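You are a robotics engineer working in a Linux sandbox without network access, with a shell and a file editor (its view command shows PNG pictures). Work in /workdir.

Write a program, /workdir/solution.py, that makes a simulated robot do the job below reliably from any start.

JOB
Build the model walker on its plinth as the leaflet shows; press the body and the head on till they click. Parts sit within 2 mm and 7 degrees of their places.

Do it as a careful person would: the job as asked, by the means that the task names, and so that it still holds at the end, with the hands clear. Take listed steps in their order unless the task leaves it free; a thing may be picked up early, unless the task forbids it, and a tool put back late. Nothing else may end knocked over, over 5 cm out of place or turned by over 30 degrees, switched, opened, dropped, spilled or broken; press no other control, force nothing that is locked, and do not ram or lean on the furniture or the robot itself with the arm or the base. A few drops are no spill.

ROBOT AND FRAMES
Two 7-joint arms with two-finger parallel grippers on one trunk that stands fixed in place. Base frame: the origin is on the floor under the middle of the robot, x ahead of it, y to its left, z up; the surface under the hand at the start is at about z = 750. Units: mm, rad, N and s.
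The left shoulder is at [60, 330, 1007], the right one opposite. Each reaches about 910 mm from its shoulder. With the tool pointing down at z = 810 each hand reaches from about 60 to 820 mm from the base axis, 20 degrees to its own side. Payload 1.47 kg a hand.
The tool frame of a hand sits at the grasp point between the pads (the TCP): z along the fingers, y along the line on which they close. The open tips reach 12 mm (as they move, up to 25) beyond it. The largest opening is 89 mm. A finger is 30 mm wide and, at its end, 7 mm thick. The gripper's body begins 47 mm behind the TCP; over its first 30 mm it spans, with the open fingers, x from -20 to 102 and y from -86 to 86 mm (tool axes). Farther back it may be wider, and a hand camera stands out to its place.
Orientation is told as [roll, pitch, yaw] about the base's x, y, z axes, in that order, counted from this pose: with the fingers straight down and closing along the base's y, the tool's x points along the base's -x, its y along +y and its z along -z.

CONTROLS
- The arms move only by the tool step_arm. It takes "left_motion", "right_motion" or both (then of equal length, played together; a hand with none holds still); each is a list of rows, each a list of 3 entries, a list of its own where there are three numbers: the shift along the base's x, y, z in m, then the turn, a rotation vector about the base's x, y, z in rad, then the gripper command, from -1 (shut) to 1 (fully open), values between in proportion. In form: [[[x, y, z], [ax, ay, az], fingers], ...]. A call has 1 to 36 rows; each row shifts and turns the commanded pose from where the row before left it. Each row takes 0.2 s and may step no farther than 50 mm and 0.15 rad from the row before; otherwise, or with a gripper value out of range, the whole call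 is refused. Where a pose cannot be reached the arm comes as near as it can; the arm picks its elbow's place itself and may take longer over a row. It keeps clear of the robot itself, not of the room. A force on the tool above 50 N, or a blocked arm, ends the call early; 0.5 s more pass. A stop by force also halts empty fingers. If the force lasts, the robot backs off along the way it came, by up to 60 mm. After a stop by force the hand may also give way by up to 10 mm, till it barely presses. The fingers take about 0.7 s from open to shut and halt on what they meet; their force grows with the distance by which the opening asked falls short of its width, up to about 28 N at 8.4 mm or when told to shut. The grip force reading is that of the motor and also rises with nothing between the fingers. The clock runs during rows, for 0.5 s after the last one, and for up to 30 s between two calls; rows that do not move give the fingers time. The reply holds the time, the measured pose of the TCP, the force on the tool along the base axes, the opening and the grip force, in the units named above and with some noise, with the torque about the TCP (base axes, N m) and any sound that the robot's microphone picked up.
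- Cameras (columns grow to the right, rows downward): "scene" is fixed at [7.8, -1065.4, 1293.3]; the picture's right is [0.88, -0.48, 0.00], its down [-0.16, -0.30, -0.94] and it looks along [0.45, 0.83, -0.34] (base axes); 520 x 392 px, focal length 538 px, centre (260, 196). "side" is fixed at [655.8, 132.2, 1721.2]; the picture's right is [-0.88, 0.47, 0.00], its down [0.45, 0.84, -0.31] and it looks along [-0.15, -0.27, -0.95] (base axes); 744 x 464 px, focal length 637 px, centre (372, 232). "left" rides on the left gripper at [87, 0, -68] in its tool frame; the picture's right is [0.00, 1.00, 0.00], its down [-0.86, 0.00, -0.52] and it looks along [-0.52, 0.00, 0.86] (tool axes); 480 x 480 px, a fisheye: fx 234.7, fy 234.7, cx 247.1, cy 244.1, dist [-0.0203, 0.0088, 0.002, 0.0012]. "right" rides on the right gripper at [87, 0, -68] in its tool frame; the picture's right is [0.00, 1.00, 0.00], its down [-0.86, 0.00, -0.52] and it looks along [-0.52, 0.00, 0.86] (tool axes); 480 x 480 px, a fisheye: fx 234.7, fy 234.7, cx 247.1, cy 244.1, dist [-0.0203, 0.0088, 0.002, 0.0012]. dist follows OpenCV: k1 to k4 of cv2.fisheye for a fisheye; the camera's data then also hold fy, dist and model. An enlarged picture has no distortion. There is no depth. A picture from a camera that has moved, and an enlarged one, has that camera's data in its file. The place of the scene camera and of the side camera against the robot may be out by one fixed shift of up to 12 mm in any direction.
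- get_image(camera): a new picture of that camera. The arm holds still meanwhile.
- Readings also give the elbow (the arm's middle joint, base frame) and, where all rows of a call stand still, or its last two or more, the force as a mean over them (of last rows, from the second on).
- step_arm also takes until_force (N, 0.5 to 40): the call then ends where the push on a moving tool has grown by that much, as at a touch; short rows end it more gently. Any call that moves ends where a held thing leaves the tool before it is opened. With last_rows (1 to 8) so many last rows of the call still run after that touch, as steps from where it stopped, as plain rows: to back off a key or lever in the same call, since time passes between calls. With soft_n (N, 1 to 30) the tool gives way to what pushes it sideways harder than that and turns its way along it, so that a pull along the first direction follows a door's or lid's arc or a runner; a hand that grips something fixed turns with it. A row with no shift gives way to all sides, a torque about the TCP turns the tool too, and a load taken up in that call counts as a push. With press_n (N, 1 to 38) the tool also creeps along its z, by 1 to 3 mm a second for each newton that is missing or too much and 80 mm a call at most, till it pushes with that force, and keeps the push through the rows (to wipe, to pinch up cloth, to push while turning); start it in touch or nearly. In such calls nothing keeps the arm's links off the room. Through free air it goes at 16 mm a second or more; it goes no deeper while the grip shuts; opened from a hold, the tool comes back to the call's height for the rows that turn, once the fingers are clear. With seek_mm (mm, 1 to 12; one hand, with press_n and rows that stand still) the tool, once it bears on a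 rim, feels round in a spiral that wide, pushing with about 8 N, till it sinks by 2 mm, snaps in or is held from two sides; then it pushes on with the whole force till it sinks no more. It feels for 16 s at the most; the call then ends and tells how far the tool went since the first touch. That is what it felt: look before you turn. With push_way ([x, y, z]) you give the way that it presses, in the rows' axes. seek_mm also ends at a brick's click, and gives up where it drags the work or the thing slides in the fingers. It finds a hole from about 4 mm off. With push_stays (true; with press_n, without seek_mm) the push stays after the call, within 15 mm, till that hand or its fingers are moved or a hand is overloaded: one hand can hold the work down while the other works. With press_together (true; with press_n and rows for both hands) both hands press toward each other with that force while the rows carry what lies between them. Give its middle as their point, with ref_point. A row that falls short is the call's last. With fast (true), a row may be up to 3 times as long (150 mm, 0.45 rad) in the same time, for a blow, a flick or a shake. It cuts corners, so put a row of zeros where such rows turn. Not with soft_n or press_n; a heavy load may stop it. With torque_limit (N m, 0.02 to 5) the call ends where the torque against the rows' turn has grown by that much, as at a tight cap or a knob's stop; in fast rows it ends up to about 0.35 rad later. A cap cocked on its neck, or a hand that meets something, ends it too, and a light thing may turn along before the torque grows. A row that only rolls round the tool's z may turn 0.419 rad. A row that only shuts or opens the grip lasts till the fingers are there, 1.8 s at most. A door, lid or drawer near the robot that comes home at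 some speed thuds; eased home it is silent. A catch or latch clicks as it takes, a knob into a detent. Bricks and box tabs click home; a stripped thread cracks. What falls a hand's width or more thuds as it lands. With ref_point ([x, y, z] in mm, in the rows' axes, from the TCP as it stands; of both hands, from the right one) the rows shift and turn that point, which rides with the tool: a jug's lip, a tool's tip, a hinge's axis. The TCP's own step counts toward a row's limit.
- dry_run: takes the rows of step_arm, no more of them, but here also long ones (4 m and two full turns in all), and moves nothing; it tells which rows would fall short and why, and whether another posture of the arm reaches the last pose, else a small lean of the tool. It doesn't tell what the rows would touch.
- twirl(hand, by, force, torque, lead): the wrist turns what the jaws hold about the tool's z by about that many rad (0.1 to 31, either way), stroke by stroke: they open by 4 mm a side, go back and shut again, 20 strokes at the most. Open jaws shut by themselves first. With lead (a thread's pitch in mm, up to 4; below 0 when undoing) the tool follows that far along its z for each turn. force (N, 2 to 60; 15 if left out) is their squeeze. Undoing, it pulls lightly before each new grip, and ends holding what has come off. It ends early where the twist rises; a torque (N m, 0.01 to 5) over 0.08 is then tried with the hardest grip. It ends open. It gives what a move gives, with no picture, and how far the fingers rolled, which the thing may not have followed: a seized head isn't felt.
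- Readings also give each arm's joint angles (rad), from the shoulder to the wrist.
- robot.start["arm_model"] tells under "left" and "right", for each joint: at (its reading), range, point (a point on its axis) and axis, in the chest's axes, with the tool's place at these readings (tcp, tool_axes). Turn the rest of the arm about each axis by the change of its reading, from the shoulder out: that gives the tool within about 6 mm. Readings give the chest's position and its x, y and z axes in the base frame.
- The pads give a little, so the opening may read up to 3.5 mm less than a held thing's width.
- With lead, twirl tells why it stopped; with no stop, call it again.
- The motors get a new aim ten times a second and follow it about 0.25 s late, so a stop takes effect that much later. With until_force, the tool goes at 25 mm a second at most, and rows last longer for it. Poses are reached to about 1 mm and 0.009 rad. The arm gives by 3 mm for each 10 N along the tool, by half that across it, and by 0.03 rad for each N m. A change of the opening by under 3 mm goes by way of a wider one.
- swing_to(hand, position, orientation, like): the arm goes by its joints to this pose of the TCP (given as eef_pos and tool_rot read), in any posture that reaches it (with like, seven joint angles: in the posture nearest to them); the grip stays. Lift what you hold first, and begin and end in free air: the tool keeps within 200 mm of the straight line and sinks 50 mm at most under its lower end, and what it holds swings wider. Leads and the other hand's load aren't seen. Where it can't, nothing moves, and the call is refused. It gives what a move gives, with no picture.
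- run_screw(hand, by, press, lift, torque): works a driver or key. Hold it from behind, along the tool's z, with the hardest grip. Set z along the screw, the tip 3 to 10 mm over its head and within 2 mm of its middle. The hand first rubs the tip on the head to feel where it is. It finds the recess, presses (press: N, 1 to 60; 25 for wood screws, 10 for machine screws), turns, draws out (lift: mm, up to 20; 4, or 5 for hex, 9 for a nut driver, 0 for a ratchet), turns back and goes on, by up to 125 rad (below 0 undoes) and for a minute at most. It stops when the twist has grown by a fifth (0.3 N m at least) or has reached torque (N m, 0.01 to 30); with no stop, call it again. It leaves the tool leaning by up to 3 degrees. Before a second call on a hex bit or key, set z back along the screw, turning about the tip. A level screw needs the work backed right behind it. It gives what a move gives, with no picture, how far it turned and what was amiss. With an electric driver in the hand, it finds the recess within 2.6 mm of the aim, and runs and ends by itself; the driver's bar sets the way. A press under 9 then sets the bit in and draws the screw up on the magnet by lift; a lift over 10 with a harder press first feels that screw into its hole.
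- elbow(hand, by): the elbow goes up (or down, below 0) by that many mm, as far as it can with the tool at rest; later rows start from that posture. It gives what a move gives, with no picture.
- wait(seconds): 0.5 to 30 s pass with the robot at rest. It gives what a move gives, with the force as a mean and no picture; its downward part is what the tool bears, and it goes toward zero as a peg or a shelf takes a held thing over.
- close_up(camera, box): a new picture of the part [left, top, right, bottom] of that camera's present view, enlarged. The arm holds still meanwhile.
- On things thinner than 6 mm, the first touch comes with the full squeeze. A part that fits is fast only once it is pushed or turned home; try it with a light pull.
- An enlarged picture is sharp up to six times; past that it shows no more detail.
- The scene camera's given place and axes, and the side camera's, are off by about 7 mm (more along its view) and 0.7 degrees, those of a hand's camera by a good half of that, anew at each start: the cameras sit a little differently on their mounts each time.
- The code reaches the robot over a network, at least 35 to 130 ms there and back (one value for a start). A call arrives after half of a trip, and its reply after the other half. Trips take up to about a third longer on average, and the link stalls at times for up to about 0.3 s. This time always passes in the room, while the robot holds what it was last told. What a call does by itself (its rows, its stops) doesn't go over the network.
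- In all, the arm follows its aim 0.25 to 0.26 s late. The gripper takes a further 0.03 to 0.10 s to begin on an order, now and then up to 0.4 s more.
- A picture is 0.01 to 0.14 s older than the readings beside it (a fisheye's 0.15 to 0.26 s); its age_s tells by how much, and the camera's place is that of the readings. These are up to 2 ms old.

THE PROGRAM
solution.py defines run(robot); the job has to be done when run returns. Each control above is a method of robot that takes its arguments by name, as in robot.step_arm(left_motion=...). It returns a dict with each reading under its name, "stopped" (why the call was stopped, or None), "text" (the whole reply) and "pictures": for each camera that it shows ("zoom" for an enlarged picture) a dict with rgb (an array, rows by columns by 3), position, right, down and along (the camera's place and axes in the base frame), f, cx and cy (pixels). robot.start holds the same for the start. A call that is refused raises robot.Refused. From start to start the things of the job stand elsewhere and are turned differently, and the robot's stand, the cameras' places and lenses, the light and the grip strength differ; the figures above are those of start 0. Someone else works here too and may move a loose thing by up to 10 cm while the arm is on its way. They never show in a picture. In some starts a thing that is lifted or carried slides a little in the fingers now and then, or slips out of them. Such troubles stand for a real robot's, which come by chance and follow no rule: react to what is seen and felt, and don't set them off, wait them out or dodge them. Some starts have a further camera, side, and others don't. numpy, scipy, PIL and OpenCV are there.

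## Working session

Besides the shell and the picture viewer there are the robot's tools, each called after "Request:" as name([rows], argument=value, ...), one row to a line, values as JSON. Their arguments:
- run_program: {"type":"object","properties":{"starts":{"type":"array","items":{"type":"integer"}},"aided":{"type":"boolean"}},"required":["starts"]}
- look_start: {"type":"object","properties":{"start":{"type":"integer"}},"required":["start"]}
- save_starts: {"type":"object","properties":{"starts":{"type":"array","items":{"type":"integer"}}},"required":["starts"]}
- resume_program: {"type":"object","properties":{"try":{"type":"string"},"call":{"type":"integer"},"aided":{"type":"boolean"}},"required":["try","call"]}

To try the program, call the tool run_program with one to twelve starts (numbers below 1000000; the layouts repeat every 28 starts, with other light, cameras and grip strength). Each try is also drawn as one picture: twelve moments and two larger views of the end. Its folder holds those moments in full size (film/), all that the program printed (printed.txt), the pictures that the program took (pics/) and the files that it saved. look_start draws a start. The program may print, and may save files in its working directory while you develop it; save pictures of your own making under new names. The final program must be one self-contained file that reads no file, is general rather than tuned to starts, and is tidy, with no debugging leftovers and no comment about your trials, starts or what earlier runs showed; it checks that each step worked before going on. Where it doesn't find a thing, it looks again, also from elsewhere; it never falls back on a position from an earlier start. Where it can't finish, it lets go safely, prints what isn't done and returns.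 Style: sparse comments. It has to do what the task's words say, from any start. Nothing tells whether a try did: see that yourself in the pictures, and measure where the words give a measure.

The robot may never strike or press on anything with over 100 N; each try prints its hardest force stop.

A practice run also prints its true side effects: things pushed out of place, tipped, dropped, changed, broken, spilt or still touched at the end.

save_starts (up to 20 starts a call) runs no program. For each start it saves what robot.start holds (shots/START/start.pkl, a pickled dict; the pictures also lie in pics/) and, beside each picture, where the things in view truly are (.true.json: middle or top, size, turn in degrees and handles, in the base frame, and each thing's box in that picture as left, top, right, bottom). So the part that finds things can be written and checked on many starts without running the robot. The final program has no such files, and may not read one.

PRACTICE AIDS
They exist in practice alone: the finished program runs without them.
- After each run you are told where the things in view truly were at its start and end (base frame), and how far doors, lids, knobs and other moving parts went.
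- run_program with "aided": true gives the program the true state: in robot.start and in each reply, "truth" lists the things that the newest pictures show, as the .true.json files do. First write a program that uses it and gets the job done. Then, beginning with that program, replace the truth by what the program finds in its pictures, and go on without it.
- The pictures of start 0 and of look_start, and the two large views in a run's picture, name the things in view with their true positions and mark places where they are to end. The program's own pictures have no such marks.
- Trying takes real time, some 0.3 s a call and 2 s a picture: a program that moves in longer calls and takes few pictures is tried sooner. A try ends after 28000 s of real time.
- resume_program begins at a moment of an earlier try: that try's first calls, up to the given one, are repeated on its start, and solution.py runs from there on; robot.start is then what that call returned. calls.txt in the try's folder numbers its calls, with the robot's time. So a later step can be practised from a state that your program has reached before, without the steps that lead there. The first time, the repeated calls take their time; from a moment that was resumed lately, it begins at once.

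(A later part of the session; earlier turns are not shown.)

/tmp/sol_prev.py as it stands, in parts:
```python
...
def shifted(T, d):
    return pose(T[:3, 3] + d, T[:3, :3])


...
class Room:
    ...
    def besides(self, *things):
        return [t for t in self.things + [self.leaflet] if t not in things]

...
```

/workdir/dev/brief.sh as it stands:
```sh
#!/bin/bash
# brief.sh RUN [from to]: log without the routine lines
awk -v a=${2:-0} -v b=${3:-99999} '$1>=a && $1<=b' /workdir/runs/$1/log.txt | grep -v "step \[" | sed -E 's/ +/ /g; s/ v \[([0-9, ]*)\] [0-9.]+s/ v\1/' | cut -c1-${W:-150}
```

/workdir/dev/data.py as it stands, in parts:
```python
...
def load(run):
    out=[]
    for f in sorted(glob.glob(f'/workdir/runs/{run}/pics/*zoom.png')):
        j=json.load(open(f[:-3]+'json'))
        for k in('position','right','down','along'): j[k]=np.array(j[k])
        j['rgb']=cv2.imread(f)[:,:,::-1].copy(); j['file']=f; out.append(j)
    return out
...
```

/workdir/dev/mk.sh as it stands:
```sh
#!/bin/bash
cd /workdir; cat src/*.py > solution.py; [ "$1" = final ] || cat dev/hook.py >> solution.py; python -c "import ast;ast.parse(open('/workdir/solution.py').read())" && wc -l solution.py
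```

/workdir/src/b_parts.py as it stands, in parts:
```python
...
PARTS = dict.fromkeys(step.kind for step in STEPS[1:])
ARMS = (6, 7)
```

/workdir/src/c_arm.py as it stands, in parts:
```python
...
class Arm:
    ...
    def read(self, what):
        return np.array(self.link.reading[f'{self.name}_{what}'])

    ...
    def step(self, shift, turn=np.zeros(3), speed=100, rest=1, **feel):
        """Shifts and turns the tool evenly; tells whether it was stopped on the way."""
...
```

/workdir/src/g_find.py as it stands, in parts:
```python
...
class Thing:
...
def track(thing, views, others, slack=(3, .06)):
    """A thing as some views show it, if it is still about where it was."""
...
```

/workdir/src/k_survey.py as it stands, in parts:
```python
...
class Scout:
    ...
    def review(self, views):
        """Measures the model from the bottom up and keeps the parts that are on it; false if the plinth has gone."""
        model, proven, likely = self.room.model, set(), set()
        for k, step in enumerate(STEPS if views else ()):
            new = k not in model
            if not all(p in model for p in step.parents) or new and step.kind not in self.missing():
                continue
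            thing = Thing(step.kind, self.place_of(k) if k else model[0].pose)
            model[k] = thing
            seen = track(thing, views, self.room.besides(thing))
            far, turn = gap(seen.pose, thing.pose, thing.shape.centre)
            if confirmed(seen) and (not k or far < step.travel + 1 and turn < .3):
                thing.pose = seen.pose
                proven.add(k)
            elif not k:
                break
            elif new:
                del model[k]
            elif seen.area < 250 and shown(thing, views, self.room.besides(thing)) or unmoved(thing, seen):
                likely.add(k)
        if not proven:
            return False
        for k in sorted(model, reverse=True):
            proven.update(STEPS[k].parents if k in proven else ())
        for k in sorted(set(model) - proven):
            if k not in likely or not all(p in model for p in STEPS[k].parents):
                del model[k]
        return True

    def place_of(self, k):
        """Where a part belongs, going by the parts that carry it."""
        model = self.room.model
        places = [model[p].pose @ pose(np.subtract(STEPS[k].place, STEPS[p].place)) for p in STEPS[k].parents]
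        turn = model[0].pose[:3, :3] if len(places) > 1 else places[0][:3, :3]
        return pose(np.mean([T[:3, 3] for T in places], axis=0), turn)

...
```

```bash
cd /workdir && W=140 dev/brief.sh 047_start94 663 678; W=140 dev/brief.sh 047_start94 738 750;  python dev/show.py 047_start94 146 149 150 151 171 174 175 176 2>&1 | tail -2; cat src/f_fit.py src/g_find.py
```

```text
 663 c446 => True op 23.4
 670 c450 #146 track drill [464 199 958] ag 81/73 moved 1.8/0.2 v141
 670 c450 #147 track drill [464 199 958] ag 82/75 moved 1.9/0.7 v141
 670 c451 #148 track body [429 165 873] ag 88/88 moved 0.4/0.3 v142
 677 c456 #149 track drill [463 199 862] ag 28/44 DOUBT moved 0.2/1.4 v143
 677 c456 #150 track drill [463 199 862] ag 29/44 DOUBT moved 0.2/0.9 v143
 677 c456 #151 recog drill [473 227 850] ag 51/24 DOUBT riv [65] v143
 677 c456 TROUBLE the drill is not seen in the fingers
 677 c456 withdraw 
 743 c492 #171 track drill [464 198 944] ag 83/75 moved 1.1/0.2 v153
 743 c492 #172 track drill [464 198 944] ag 83/75 moved 1.1/0.3 v153
 743 c493 #173 track body [429 165 871] ag 66/64 moved 1.3/0.4 v154
 749 c498 #174 track drill [463 198 861] ag 7/39 DOUBT moved 0.3/0.3 v155
 749 c498 #175 track drill [463 196 862] ag 10/38 DOUBT moved 2.3/4.2 v155
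 749 c498 #176 recog drill [451 192 864] ag 81/33 DOUBT riv [] v155
 749 c498 TROUBLE the drill is not seen in the fingers
 749 c498 withdraw 


# ---------------------------------------------------------------- fitting shapes to pictures

ROUGH = (4, 4, 3, 3, 2, 1.2, .7)        # how far edges are sought, round by round


def nudged(T, step, centre):
    return shifted(turned(T, step[3:6], centre), step[:3])


def offset(A, B, shape):
    """The shift and turn about the shape's middle that take pose A to pose B."""
    return np.r_[apply(B, shape.centre) - apply(A, shape.centre), rotvec(B[:3, :3] @ A[:3, :3].T)]


def unhidden(view, points, others):
    seen = view.covers(points)
    far = np.linalg.norm(points - view.origin, axis=1)
    for other in others:
        if len(points) and in_line(other, view.origin, points.mean(0), np.ptp(points, axis=0).max()):
            seen &= paint(other.shape, other.pose, view.origin, points)[1] > far - 1
    return seen


def outline(shape, T, view, others=()):
    """Edge points that a view should show: place, outward normal, direction, colours inside and outside."""
    origin, edges = apply(inv(T), view.origin), shape.edges
    rays = unit(edges[:, :3] - origin)
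    a, b = (rays * edges[:, 6:9]).sum(1), (rays * edges[:, 9:12]).sum(1)
    keep = (a * b < 0) | ((a < -.15) & (b < -.15) & shape.sharp)
    keep &= np.abs((rays * edges[:, 3:6]).sum(1)) < .97
    edges, rays, rim = edges[keep], rays[keep], (a * b < 0)[keep]
    points, solid = edges[:, :3], edges[:, 12].astype(int)
    far = np.linalg.norm(points - origin, axis=1)
    out = unit(np.cross(rays, edges[:, 3:6]))
    out *= np.sign((out * (edges[:, 6:9] + edges[:, 9:12])).sum(1) + 1e-9)[:, None]
    depth, hit = (v.reshape(2, -1) for v in
                  shape.cast(origin, unit(np.vstack([points - .25 * out, points + .25 * out]) - origin)))
    inner, outer = shape.colours[hit]
    step = (depth[1] > far - .5) & ((outer != inner) | (depth[1] > far + 2.5))
    keep = (hit[0] == solid) & np.where(rim, step, (hit[1] == solid) & (np.abs(depth[0] - far) < 2))
    keep[keep] = unhidden(view, apply(T, points[keep]), others)
    R = T[:3, :3].T
    return apply(T, points[keep]), out[keep] @ R, edges[keep, 3:6] @ R, inner[keep], outer[keep]


def find_edges(view, edges, reach):
    """How far outward of each expected point the picture has its edge, and how clear that is."""
    points, out, along, inner, outer = edges
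    grain = view.grain(points.mean(0))
    step = max(grain, reach / 16)
    n = max(2, round(reach / step))
    s = np.arange(-n - 3, n + 4) * step
    uv = view.project(points)
    across, sideways = view.project(points + out) - uv, unit(view.project(points + along) - uv)
    line = uv[:, None] + s[:, None] * across[:, None]
    profile = sum(view.colours(line + k * sideways[:, None]) for k in (-1.5, 0, 1.5)) / 3
    slope = np.linalg.norm(profile[:, 3:-1] - profile[:, 1:-3], axis=2)
    clear = np.tanh(slope / (profile[:, 2:-2].mean(2) + 40) / .22)[:, 1:-1]
    own = np.take_along_axis(colour_odds(profile), inner[:, None, None], 2)[..., 0]
    before, beyond = np.maximum(own[:, :-6], own[:, 1:-5]), np.minimum(own[:, 6:], own[:, 5:-1])
    fits = np.where((inner >= PLAIN)[:, None], .5, (.2 + .8 * before) * (1 - .6 * beyond * (inner != outer)[:, None]))
    peak = (slope[:, 1:-1] >= slope[:, 2:]) & (slope[:, 1:-1] > slope[:, :-2])
    merit = peak * clear * fits
    rows, best = np.arange(len(uv)), (merit * np.exp(-1.4 * (s[3:-3] / (n * step)) ** 2)).argmax(1)
    low, top, high = (slope[rows, best + k] for k in range(3))
    fine = np.clip(.5 * (low - high) / np.minimum(low - 2 * top + high, -1e-6), -.5, .5)
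    return s[best + 3] + fine * step, merit[rows, best] * clear[rows, best], grain


def edge_terms(shape, T, view, reach, others=()):
    """Normal equations for a shift and turn of the shape and for the camera's zoom, from one view."""
    edges = outline(shape, T, view, others)
    points, out = edges[:2]
    if len(points) < 8:
        return np.zeros((7, 7)), np.zeros(7)
    miss, weight, grain = find_edges(view, edges, reach)
    axis, to = view.pose[:3, 2], points - view.origin
    J = np.c_[out, np.cross(points - apply(T, shape.centre), out), -(to @ axis) * (out @ axis)]
    weight = weight / (1 + (miss / max(reach / 4, .6 * grain, .12)) ** 2) / (.15 ** 2 + (.7 * grain) ** 2 + (reach / 8) ** 2)
    return J.T @ (J * weight[:, None]), J.T @ (weight * miss)


def slackness(view):
    return np.diag(np.repeat([view.eye.doubt, view.eye.doubt / 300], 3) ** 2)


def fit(shape, T, views, reaches, others=(), prior=None):
    """Moves a shape onto its edges in the views, each of which may be a little out.

    prior(T) gives further normal equations. Returns the pose and the pose as each view has it."""
    slack = np.zeros((len(views), 6))
    for reach in reaches:
        centre = apply(T, shape.centre)
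        H, g = prior(T) if prior else (0, 0)
        H, g, terms = H + np.diag(np.repeat([.02, .02 * 20 ** 2], 3)), g + np.zeros(6), []
        for view, own in zip(views, slack):
            Hv, gv = edge_terms(shape, nudged(T, own, centre), view, reach, others)
            Hv, gv, S = Hv[:6, :6], gv[:6] + Hv[:6, :6] @ own, slackness(view)
            soft = np.linalg.inv(np.eye(6) + Hv @ S)
            H, g = H + soft @ Hv, g + soft @ gv
            terms.append((S @ soft, Hv, gv))
        step = np.linalg.solve(H, g)
        slack = np.array([give @ (gv - Hv @ step) for give, Hv, gv in terms])
        T = nudged(T, step, centre)
    return T, [nudged(T, own, apply(T, shape.centre)) for own in slack]


def edge_support(shape, T, view, others=()):
    """For each edge point that a view should show, how well the picture bears it out (0 to 1)."""
    edges = outline(shape, T, view, others)
    if len(edges[0]) < 8:
        return np.zeros(0)
    miss, weight, grain = find_edges(view, edges, .8)
    return np.minimum(1, 2 * weight) * np.exp(-.5 * (miss / max(.25, .8 * grain)) ** 2)


def calibrate(things):
    """Learns how the cameras truly sit from things that were seen from several sides."""
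    eyes = list(dict.fromkeys(view.eye for thing in things for view in thing.views))
    size = 7 * len(eyes) + 6 * len(things)
    sightings = []
    for k, thing in enumerate(things):
        for view in thing.views:
            T = thing.pose
            if view.eye.doubt > 1:
                patch = Patch(view, thing.centre, thing.shape.radius + 25, 2)
                T = align(thing.shape, T, [patch], lattice(*[(way, 24, 1) for way in patch.axes.T[:2]]))[0]
            T = fit(thing.shape, T, [view], (3, 2, 1.2, .7, .5, .5))[1][0]
            support = edge_support(thing.shape, T, view)
            if len(support) > 40 and support.mean() > .45:
                sightings.append((k, view, inv(view.pose) @ T, view.eye.zoom, *edge_terms(thing.shape, T, view, .5)))
    slack, trust = np.diag(np.r_[[.3] * 3, [.001] * 3, 0] ** 2), np.ones(len(sightings))
    for turn in range(5):
        H, g = np.eye(size) * 1e-6, np.zeros(size)
        for e, eye in enumerate(eyes):
            stiff = np.r_[[5.] * 3, [.007] * 3, .007] ** -2
            H[7 * e:7 * e + 7, 7 * e:7 * e + 7] += np.diag(stiff)
            g[7 * e:7 * e + 7] -= stiff * np.r_[eye.error[:3, 3], rotvec(eye.error), eye.zoom - 1]
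        for i, (k, view, seen, zoom, Hv, gv) in enumerate(sightings):
            thing, R, e, t = things[k], view.pose[:3, :3], 7 * eyes.index(view.eye), 7 * len(eyes) + 6 * k
            J = np.zeros((7, size))
            J[:6, t:t + 6], J[:3, e:e + 3], J[3:6, e + 3:e + 6], J[6, e + 6] = np.eye(6), -R, -R, 1
            J[:3, e + 3:e + 6] = np.cross(thing.centre - view.origin, R.T).T
            miss = np.r_[offset(thing.pose, view.pose @ seen, thing.shape), zoom - view.eye.zoom]
            soft = np.linalg.inv(np.eye(7) + Hv @ slack)
            if turn > 1:
                trust[i] = 1 / (1 + miss @ soft @ Hv @ miss / 30)
            H += trust[i] * J.T @ soft @ Hv @ J
            g += trust[i] * J.T @ soft @ (gv + Hv @ miss)
        step = np.linalg.solve(H, g)
        for eye, own in zip(eyes, step[:7 * len(eyes)].reshape(-1, 7)):
            eye.error, eye.zoom = eye.error @ pose(own[:3], rot(own[3:6])), eye.zoom + own[6]
        for thing, own in zip(things, step[7 * len(eyes):].reshape(-1, 6)):
            thing.pose = nudged(thing.pose, own, thing.centre)
    spread = np.sqrt(np.diag(np.linalg.inv(H)))
    for e, eye in enumerate(eyes):
        eye.doubt = max(.4, spread[7 * e:7 * e + 3].max())


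# ---------------------------------------------------------------- telling parts and their poses

class Thing:
    def __init__(self, kind, T, views=()):
        self.kind, self.shape, self.pose, self.views = kind, SHAPES[kind], T, list(views)
        self.rivals, self.failed = [], []

    @property
    def centre(self):
        return apply(self.pose, self.shape.centre)


ASPECTS = [arc(way, Z) for way in sphere(260)]
CUBE_TURNS = Rotation.create_group('O').as_matrix()
HALF_TURNS = Rotation.create_group('D2').as_matrix()
SPAN = 14       # pixels from the middle to the rim of a template
ROUND = np.hypot(*np.mgrid[-SPAN:SPAN + 1, -SPAN:SPAN + 1]) <= SPAN


@functools.lru_cache(None)
def templates(kind):
    """A part's colours as seen from all round, and which colours these are."""
    shape = SHAPES[kind]
    used = sorted(set(shape.colours) - {-1})
    grid = np.argwhere(ROUND)[:, ::-1] - SPAN
    grid = np.c_[grid * shape.radius / SPAN, np.zeros(len(grid))]
    images = [paint(shape, pose(-R @ shape.centre, R), -500 * Z, grid)[0] for R in ASPECTS]
    return (np.array(images)[:, None] == np.array(used)[:, None]).reshape(len(ASPECTS), -1).astype(np.float32), used


def guesses(kind, patch, count=4):
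    """The best distinct poses of a part near the middle of a patch, with their gains."""
    shape, (images, used) = SHAPES[kind], templates(kind)
    size = shape.radius / SPAN
    stride = max(1, round(3 / size))
    n = SPAN + 4 * stride
    gain = cv2.GaussianBlur(patch.gain[..., used], (0, 0), .5 * size / patch.step) * (size / patch.step) ** 2
    rolls, scores = [rot(Z * a) for a in np.arange(28) * 2 * math.pi / 28], []
    for roll in rolls:
        A = roll[:2, :2] * size / patch.step
        warp = np.c_[A, patch.n - A @ (n, n)]
        image = np.array([cv2.warpAffine(gain[..., c], warp, (2 * n + 1,) * 2, flags=cv2.INTER_LINEAR | cv2.WARP_INVERSE_MAP)
                          for c in range(len(used))])
        windows = np.lib.stride_tricks.sliding_window_view(image, ROUND.shape, (1, 2))[:, ::stride, ::stride]
        scores.append(windows.transpose(1, 2, 0, 3, 4)[..., ROUND].reshape(81, -1) @ images.T)
    scores = np.array(scores)
    where, best, found = scores.argmax(1), scores.max(1), []
    for r, a in zip(*np.unravel_index(np.argsort(-best, axis=None)[:200], best.shape)):
        R = patch.axes @ rolls[r] @ ASPECTS[a]
        if all(gap(pose(R=R), T)[1] > .5 for _, T in found):
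            shift = np.array([where[r, a] % 9 - 4, where[r, a] // 9 - 4, 0]) * size * stride
            found.append((best[r, a], pose(patch.centre + patch.axes @ rolls[r] @ shift - R @ shape.centre, R)))
            if len(found) == count:
                break
    return found


def anchor(shape, T0, shift, turn, hinge=None):
    """A prior that holds a shape near a pose; with a hinge, it lets it turn about that direction alone."""
    stiff = np.diag(np.r_[np.ones(3) * shift, np.ones(3) * turn] ** -2)
    if hinge is not None:
        stiff[3:, 3:] += (np.eye(3) - np.outer(hinge, hinge)) / .001 ** 2
    return lambda T: (stiff, stiff @ offset(T, T0, shape))


def judge(thing, others=()):
    """Rates a pose: its merit for comparing, and the shares of its area and edges that the views bear out."""
    shape, gain, area, edges = thing.shape, 0, 0, []
    for view in thing.views:
        T = fit(shape, thing.pose, [view], (1.5, .7), others, anchor(shape, thing.pose, .5, .002))[1][0]
        part, whole = Patch(view, thing.centre, shape.radius, shape.radius / 30, others).score(shape, T)
        gain, area = gain + part, area + whole
        edges.append(edge_support(shape, T, view, others))
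    edges = np.concatenate(edges)
    thing.merit = gain + 3 * shape.step * (edges - .4).sum()
    thing.area, thing.agreement = area, (gain / (area + 60), edges.sum() / (len(edges) + 5))
    return thing


def credible(thing):
    return thing.agreement[0] > .6 and thing.agreement[1] > .5


def confirmed(thing):
    """Like credible, for a thing that was expected there; shade and reflections may spoil its colours."""
    return thing.agreement[0] > .3 and thing.agreement[1] + .25 * thing.agreement[0] > .75


def unmoved(thing, seen, shift=3, turn=.15):
    """Whether a poor view at least bears out that a thing has stayed where it was."""
    return sum(seen.agreement) > .8 and np.less(gap(thing.pose, seen.pose, thing.shape.centre), (shift, turn)).all()


def alike(a, b, within=.3):
    return a.kind == b.kind and gap(a.pose, b.pose)[1] < within


def best_of(things, likelihood):
    """The likeliest of some readings of one thing, with the others as its rivals."""
    for thing in things:
        thing.merit -= abs(thing.merit) * (1 - likelihood(thing.shape, thing.pose))
    best, *rest = sorted(things, key=lambda t: -t.merit)
    best.rivals = [t for t in rest if t.merit > .7 * best.merit and not alike(t, best)]
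    return best


def squared(shape, T, way=Z):
    """The nearest pose in which one of the part's axes lies along a direction."""
    axis = T[:3, np.abs(way @ T[:3, :3]).argmax()]
    return turned(T, rotvec(arc(axis * np.sign(axis @ way), way)), apply(T, shape.centre))


def twins(thing):
    """Other poses, and the other arm, that look much like a thing."""
    for kind in ('claw', 'drill') if thing.kind in ('claw', 'drill') else (thing.kind,):
        for R in CUBE_TURNS if kind == 'head' else HALF_TURNS:
            R = thing.pose[:3, :3] @ R
            yield kind, pose(thing.centre - R @ SHAPES[kind].centre, R)


def recognise(kinds, centre, views, others, likelihood):
    """The part that best explains some views round a point, or None."""
    patches = [Patch(view, centre, max(SHAPES[kind].radius for kind in kinds) + 30, 1.5, others) for view in views]
    rough, things = [], []
    for patch in patches[:2]:
        found = sorted(((gain, kind, T) for kind in kinds for gain, T in guesses(kind, patch)), key=lambda f: -f[0])
        depths = lattice((patch.axes[:, 2], 36 * (len(views) > 1), 1.5), *[(way, 3, 1.5) for way in patch.axes.T[:2]])
        rough += [(kind, *align(SHAPES[kind], start, patches, depths))
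                  for gain, kind, T in found[:14] if gain > max(60, .55 * found[0][0])
                  for start in (T, squared(SHAPES[kind], T))]

    def weigh(candidates, count):
        tried = []
        for kind, T, gain in sorted(candidates, key=lambda c: -c[2] * likelihood(SHAPES[c[0]], c[1]) ** .5):
            if len(tried) < count and not any(alike(Thing(kind, T), other, .2) for other in tried):
                tried.append(Thing(kind, T))
                things.append(judge(Thing(kind, fit(SHAPES[kind], T, views, ROUGH, others)[0], views), others))

    weigh(rough, 8)
    near = lattice(*[(way, 12 * (len(views) > 1 or k < 2), 1) for k, way in enumerate(patches[0].axes.T)])
    for _ in range(2 * bool(things)):
        best = max(things, key=lambda t: t.merit)
        close = [(kind, *align(SHAPES[kind], T, patches, near)) for kind, T in twins(best) if kind in kinds]
        weigh([twin for twin in close if twin[2] > .7 * max(t[2] for t in close)], 10)
        if max(t.merit for t in things) < best.merit + 100:
            break
    return best_of(things, likelihood) if things else None


def track(thing, views, others, slack=(3, .06)):
    """A thing as some views show it, if it is still about where it was."""
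    shape = thing.shape
    patches = [Patch(view, thing.centre, shape.radius + 14, 1.2, others) for view in views]
    across = patches[0].axes.T[:2]
    aligned = align(shape, thing.pose, patches, lattice(*[(way, 10, 1) for way in across]))[0]
    starts = [thing.pose, aligned] if gap(aligned, thing.pose)[0] > 2 else [thing.pose]
    found = []
    for T in starts + [shifted(aligned, 2 * way) for way in (*across, *-across)]:
        if len(found) < len(starts) or not any(map(confirmed, found)):
            T = fit(shape, T, views, ROUGH + (.5,), others, anchor(shape, T, *slack))[0]
            found.append(judge(Thing(thing.kind, T, views), others))
    return max(found, key=lambda t: t.merit)
```

View /tmp/v.png

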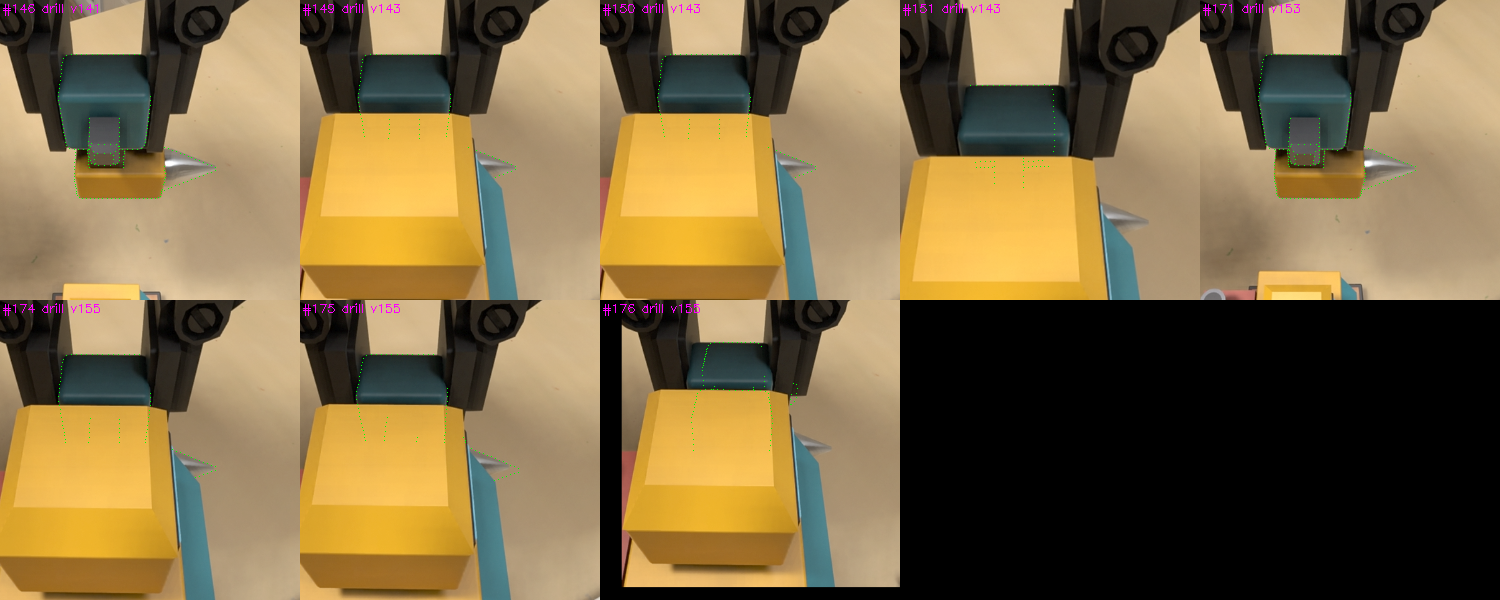

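```bash
cd /workdir && grep -E "^ *(574|583|608|703|724|777|794) " runs/047_start94/log.txt | grep -E "head|=> True" | sed -E 's/ +/ /g; s/1:.* 6:/6:/' | cut -c1-150; cat src/h_room.py
```

```text
 574 c401 #122 track head [428 165 906] ag 86/70 moved 1.5/0.9 v [127] 0.1s
 583 c409 #131 track head [428 165 906] ag 88/65 moved 4.7/0.7 v [130, 131] 0.3s
 583 c409 => True 6:[-1.4 -0.1 -1.0] 4.0 deg 8:[-0.3 -0.1 4.7] 0.7 deg
 608 c418 #140 track head [429 164 902] ag 68/28 DOUBT moved 0.9/2.1 v [134, 135, 136] 1.0s
 608 c418 => True 6:[-1.6 0.1 -1.1] 4.1 deg 8:[0.0 0.0 0.0] 0.0 deg
 703 c473 #161 track head [428 165 906] ag 88/65 moved 4.7/0.6 v [147, 148] 0.3s
 703 c473 => True 6:[-1.4 -0.2 -1.0] 4.1 deg 8:[-0.2 -0.1 4.7] 0.6 deg
 724 c482 #169 track head [429 165 904] ag 90/45 DOUBT moved 3.0/0.8 v [149, 150, 151] 1.1s
 724 c482 => True 6:[-1.5 0.0 -0.9] 4.5 deg
 777 c515 #186 track head [429 165 906] ag 88/64 moved 4.7/0.7 v [159, 160] 0.3s
 777 c515 => True 6:[-1.4 -0.2 -1.0] 4.1 deg 8:[-0.3 -0.2 4.7] 0.7 deg
 794 c523 #194 track head [429 164 906] ag 89/76 moved 4.9/0.9 v [161, 162, 163] 0.5s
 794 c523 => True 6:[-1.3 -0.3 -1.0] 4.5 deg 8:[-0.2 -0.4 4.9] 0.9 deg


# ---------------------------------------------------------------- the table and what is on it

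TABLE_HEIGHT = 750
CELL = 4
MAP = np.stack(np.meshgrid(np.arange(260, 960, CELL), np.arange(-640, 640, CELL), [0.], indexing='ij'), -1)[:, :, 0]


def balance_colours(view):
    """Takes the camera's colour cast from the bare table top."""
    points = (MAP[18:120:2, 40:-40:2] + TABLE_HEIGHT * Z).reshape(-1, 3)
    colours = view.colours(view.project(points[view.covers(points)][None]))[0]
    blue = colours[:, 2] / (colours[:, 0] + 1)
    wood = colours[np.abs(blue - np.percentile(blue, 35)) < .06]
    view.eye.balance = view.eye.balance * TABLE_COLOUR / np.median(wood, axis=0)


def from_above(view, height, others=()):
    """A view spread out on the map, and where it tells anything."""
    points = MAP + np.asarray(height)[..., None] * Z
    seen = unhidden(view, points.reshape(-1, 3), others).reshape(MAP.shape[:2])
    return view.colours(view.project(points)), seen


def find_sheet(kind, views, rim, edge_height, region=True):
    """Finds a white sheet in a region of the map by its rim, given as points with their inward directions."""
    slopes = []
    for view in views:
        colours, seen = from_above(view, TABLE_HEIGHT + edge_height)
        blue = cv2.GaussianBlur(np.log(colours[..., 2] + 10), (0, 0), .8)
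        slopes.append(np.array(np.gradient(blue)) * (seen & region))
    slope = np.sum(slopes, axis=0)
    slope *= np.minimum(1, .15 / (np.linalg.norm(slope, axis=0) + 1e-6))
    best, n = (-np.inf, None), math.ceil(np.abs(rim[0]).max() * 1.2 / CELL)
    for yaw in np.radians(np.arange(-130, -50, 1.5)):
        points, inward = (v @ rot(Z * yaw).T for v in rim)
        kernel = np.zeros((2, 2 * n + 1, 2 * n + 1), np.float32)
        kernel[:, *(points[:, :2] / CELL + n).round().astype(int).T] = inward[:, :2].T
        score = sum(cv2.filter2D(s.astype(np.float32), -1, k, borderType=cv2.BORDER_CONSTANT) for s, k in zip(slope, kernel))
        if score.max() > best[0]:
            best = score.max(), pose(MAP.reshape(-1, 3)[score.argmax()] + TABLE_HEIGHT * Z, rot(Z * yaw))
    shape = SHAPES[kind]
    level = anchor(shape, best[1], (30, 30, .5), (1e-3, 1e-3, .1))
    return Thing(kind, fit(shape, best[1], views, (16, 12, 8, 5, 4), prior=level)[0], views)


def rim_of(*sides):
    """Points along straight sides, with the direction to their left."""
    ends = np.array(sides, float)
    ends = np.concatenate([ends, np.zeros((len(ends), 2, 1))], 2)
    points = [np.linspace(a, b, int(np.linalg.norm(b - a) / CELL)) for a, b in ends]
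    return np.vstack(points), np.vstack([np.tile(np.cross(Z, unit(b - a)), (len(p), 1)) for (a, b), p in zip(ends, points)])


BOARD_RIM = rim_of(*itertools.pairwise([(-240, -130), (240, -130), (240, 130), (-240, 130), (-240, -130)]))
LEAFLET_RIM = rim_of(*itertools.pairwise([(-210, 16), (-210, 0), (210, 0), (210, 16)]))


class Room:
    """What is known to be on the table."""

    def __init__(self):
        self.table, self.board, self.leaflet, self.fixtures, self.bare = TABLE_HEIGHT, None, None, [], None
        self.loose, self.model = [], {}         # the model's parts go by the numbers of the leaflet's steps

    @property
    def things(self):
        return self.loose + list(self.model.values())

    def remove(self, thing):
        self.loose = [t for t in self.loose if t is not thing]
        self.model = {k: t for k, t in self.model.items() if t is not thing}

    def find_sheets(self, views):
        """Finds the board, the leaflet that stands behind it, and how far the table top goes."""
        self.board = find_sheet('board', views, BOARD_RIM, 9, MAP[..., 0] > 320)
        self.leaflet = find_sheet('leaflet', views, LEAFLET_RIM, 1, apply(inv(self.board.pose), MAP)[..., 1] > 136)
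        self.table, self.fixtures = self.board.pose[2, 3], [self.board, Thing('stand', self.leaflet.pose)]
        bare = np.zeros(MAP.shape[:2], bool)
        for view in views:
            rgb, seen = from_above(view, self.table)
            bare |= seen & (colour_odds(rgb)[..., (WHITE, WOOD)].sum(-1) > .5)
        bare = cv2.morphologyEx(np.pad(bare, 20).astype(np.uint8), cv2.MORPH_CLOSE, np.ones((35, 35)))
        self.bare = cv2.distanceTransform(bare, cv2.DIST_L2, 3)[20:-20, 20:-20] * CELL

    def besides(self, *things):
        return [t for t in self.things + [self.leaflet] if t not in things]

    def floor(self, points, margin=0):
        return self.table + 9 * (self.on_board(points) > -margin)

    def unrest(self, shape, T):
        """How far a pose would float above the floor, or (below zero) sink into it."""
        points = apply(T, shape.hull)
        return min(0, (points[:, 2] - self.floor(points, -4)).min()) + max(0, (points[:, 2] - self.floor(points, 4)).min())

    def likelihood(self, shape, T):
        off = self.unrest(shape, T)
        return np.interp(off, (-8, -2.5, 3, 10), (.5, 1, 1, .8))

    def clearance(self, tool, boxes, *skip):
        """How near some boxes that ride with a tool come to anything; 30 stands for more."""
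        if not self.fixtures:
            return 30
        corners, back = apply(tool, box_corners(boxes)), inv(tool)
        least = min(30, (corners[:, 2] - self.floor(corners, 2)).min())
        for thing in self.things + self.fixtures:
            if least > 0 and thing not in skip:
                T = back @ thing.pose
                near = box_distances(boxes, apply(T, thing.shape.centre[None])) < thing.shape.radius + least
                if thing in self.fixtures:
                    apart = thing.shape.distance(apply(inv(thing.pose), corners)).min()
                    least = min(least, apart, box_distances(boxes, apply(T, thing.shape.edges[:, :3])).min()) if apart < 70 else least
                elif near.any():
                    least = min(least, box_distances(boxes[near], apply(T, thing.shape.cloud)).min())
        return least

    def elbow_room(self, points, *skip):
        """How far places on the map are from things and from the table's rim."""
        room = map_coordinates(self.bare, ((points - MAP[0, 0]) / CELL)[:, :2].T, order=1)
        room = np.minimum(room, self.fixtures[1].shape.distance(apply(inv(self.leaflet.pose), points)))
        for thing in self.things:
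            if thing not in skip:
                outline = apply(thing.pose, thing.shape.cloud[::8])[:, :2]
                room = np.minimum(room, cKDTree(outline).query(points[:, :2])[0])
        return room

    def on_board(self, points):
        """How far inside the board's rim points are; below zero outside."""
        return ((240, 130) - np.abs(apply(inv(self.board.pose), points)[..., :2])).min(-1)

    def spots(self, views, known=(), colours=(YELLOW, TEAL, RED, GREY), size=8, rise=0):
        """Places where all views show colours that no known thing explains, the clearest first."""
        height, maps = self.floor(MAP) + 11 + rise, []
        for view in views:
            rgb, seen = from_above(view, height, [*known, self.leaflet])
            maps.append(np.where(seen, colour_odds(rgb)[..., colours].sum(-1), np.nan))
        count = np.isfinite(maps).sum(0)
        strength = np.nan_to_num(np.fmin.reduce(maps)) * np.where(count < len(views), .6, 1)
        for thing in known:
            near = np.linalg.norm(MAP[..., :2] - thing.centre[:2], axis=-1) < thing.shape.radius + 5
            strength[near] *= thing.shape.distance(apply(inv(thing.pose), MAP[near] + height[near][:, None] * Z)) > 4
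        across, behind, _ = apply(inv(self.leaflet.pose), MAP).transpose(2, 0, 1)
        strength[(behind > 35) & (np.abs(across) < 210 + behind / 2)] = 0
        strength = np.subtract(*(k * cv2.GaussianBlur(strength.astype(np.float32), (0, 0), blur / CELL)
                                 for k, blur in ((1, size), (.9, 5 * size))))
        peaks = (strength > .1) & (strength >= cv2.dilate(strength, np.ones((9, 9))))
        points = (MAP + (height + 6)[..., None] * Z)[peaks]
        remote = np.linalg.norm((points[:, :2] - (580, 0)) / (420, 560), axis=1)
        return points[np.argsort(-strength[peaks] * np.exp(-2 * remote ** 6))]
```

```bash
cd /workdir && python - <<'E'
p='src/k_survey.py'; s=open(p).read()
s=s.replace("""            thing = Thing(step.kind, self.place_of(k) if k else model[0].pose)
            model[k] = thing
            seen = track(thing, views, self.room.besides(thing))
""","""            model[k] = thing = Thing(step.kind, self.place_of(k) if k else model[0].pose)
            starts = [thing] + [Thing(step.kind, shifted(thing.pose, CATCH * Z))] * step.clicks
            seen = max((track(start, views, self.room.besides(thing)) for start in starts), key=lambda t: t.merit)
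""")
open(p,'w').write(s)
p='src/b_parts.py'; s=open(p).read()
s=s.replace("ARMS = (6, 7)\n","ARMS = (6, 7)\nCATCH = 4.7     # how far short of its place a part rests before it has clicked\n")
open(p,'w').write(s)
E
cat > /tmp/falls.py <<'E'
import re,glob,numpy as np
for f in sorted(glob.glob('/workdir/runs/0[2-4]*/log.txt')):
    L=open(f).read().split('\n'); pl=None; on=set()
    for l in L:
        m=re.search(r'track plinth \[(-?\d+) (-?\d+) (\d+)\]',l)
        if m and 'DOUBT' not in l: pl=np.array([int(m[1]),int(m[2])])
        m=re.search(r'attach (\d) (claw|drill)',l)
        if m: cur=m[2]
        if 'push_home' in l and 'cur' in dir(): on.add(cur)
        m=re.search(r'recog (claw|drill) \[(-?\d+) (-?\d+) (\d+)\]',l)
        if m and m[1] in on and 'DOUBT' not in l and int(m[4])<800 and pl is not None:
            p=np.array([int(m[2]),int(m[3])]); print(f.split('/')[3],l.split()[0],m[1],pl,p-pl,int(np.linalg.norm(p-pl))); on.discard(m[1])
    if 'cur' in dir(): del cur
E
python /tmp/falls.py; python - <<'E'
import pickle,glob,numpy as np
for f in sorted(glob.glob('/workdir/dev/cache/b_*.pkl'))[:14]:
    b,l,bare,_=pickle.load(open(f,'rb')); print(f[-16:],b[:2,3].round(),[260+4*int(np.argmax(bare[:,j]>0)) for j in (110,160,210)],end=' | ')
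E
cat start0/pics/*.true.json 2>/dev/null | head -c 300
```

```text
022_start59 1133 claw [ 440 -149] [82 19] 84
023_start63 481 claw [420  51] [ 60 -15] 61
026_start61 493 drill [585  -5] [40 86] 94
027_start73 610 drill [524 -39] [ 92 -17] 93
027_start76 574 drill [404  44] [ 43 -55] 69
044_start83 1128 claw [453  20] [-95  40] 103
044_start83 1128 drill [453  20] [-84 -21] 86
044_start89 689 drill [586  -5] [69 18] 71
044_start89 812 claw [586  -5] [ 28 -89] 93
047_start111 422 claw [453  21] [-1 98] 98
047_start90 490 claw [501 -90] [-68 108] 127
047_start94 583 drill [429 165] [171 135] 217
_022_start59.pkl [ 656. -149.] [260, 260, 260] | _023_start62.pkl [ 591. -120.] [260, 260, 260] | _023_start63.pkl [ 620. -155.] [260, 260, 260] | _023_start64.pkl [604. -22.] [260, 260, 260] | _023_start66.pkl [656. -98.] [260, 260, 260] | _023_start67.pkl [605.  -2.] [260, 260, 260] | _026_start61.pkl [658.  33.] [260, 260, 260] | _026_start65.pkl [656.  -0.] [260, 260, 260] | _026_start68.pkl [604.  38.] [260, 260, 260] | _026_start69.pkl [614.  52.] [260, 260, 260] | _026_start70.pkl [658.   5.] [260, 260, 260] | _026_start88.pkl [695. -76.] [272, 260, 260] | _027_start76.pkl [609. -31.] [260, 260, 260] | 
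```

```bash
cd /workdir && cat > dev/nud.sh <<'E'
#!/bin/bash
# nud.sh PREFIX: troubles and nudges of each run, one line each
for d in /workdir/runs/$1_*; do echo -n "${d##*_start}: "; grep -E "nudge [\[(][67]|=> .* sh |TROUBLE|Traceback|reseat" $d/log.txt | grep -v "swing was stopped" | sed -E 's/ +/ /g; s/^ ?[0-9]+ c[0-9]+ =>.* sh //; s/^ ?([0-9]+) c[0-9]+ nudge /N/; s/ c[0-9]+ TROUBLE/ !/; s/[][(), ]*(6|7)[][(), ]*(7?)[])]$/\1\2/' | cut -c1-50 | tr '\n' ' '; echo; done
E
chmod +x dev/nud.sh; dev/nud.sh 047 | head -2; dev/mk.sh
```

```text
111:  413 ! the claw is not seen on the model  486 ! the claw has left the fingers 2.7 2.1 N67 1.8 2.2 N7 1.9 1.3 N67 2.1 1.4 N6 1.9 2.4 N7 2.1 1.4 N6 0.6 1.7 
117: 4.3  409 c270 reseat 6 N6 2.0 2.5 N67 1.9 1.6 N67 1.9 1.5 
2289 solution.py
```

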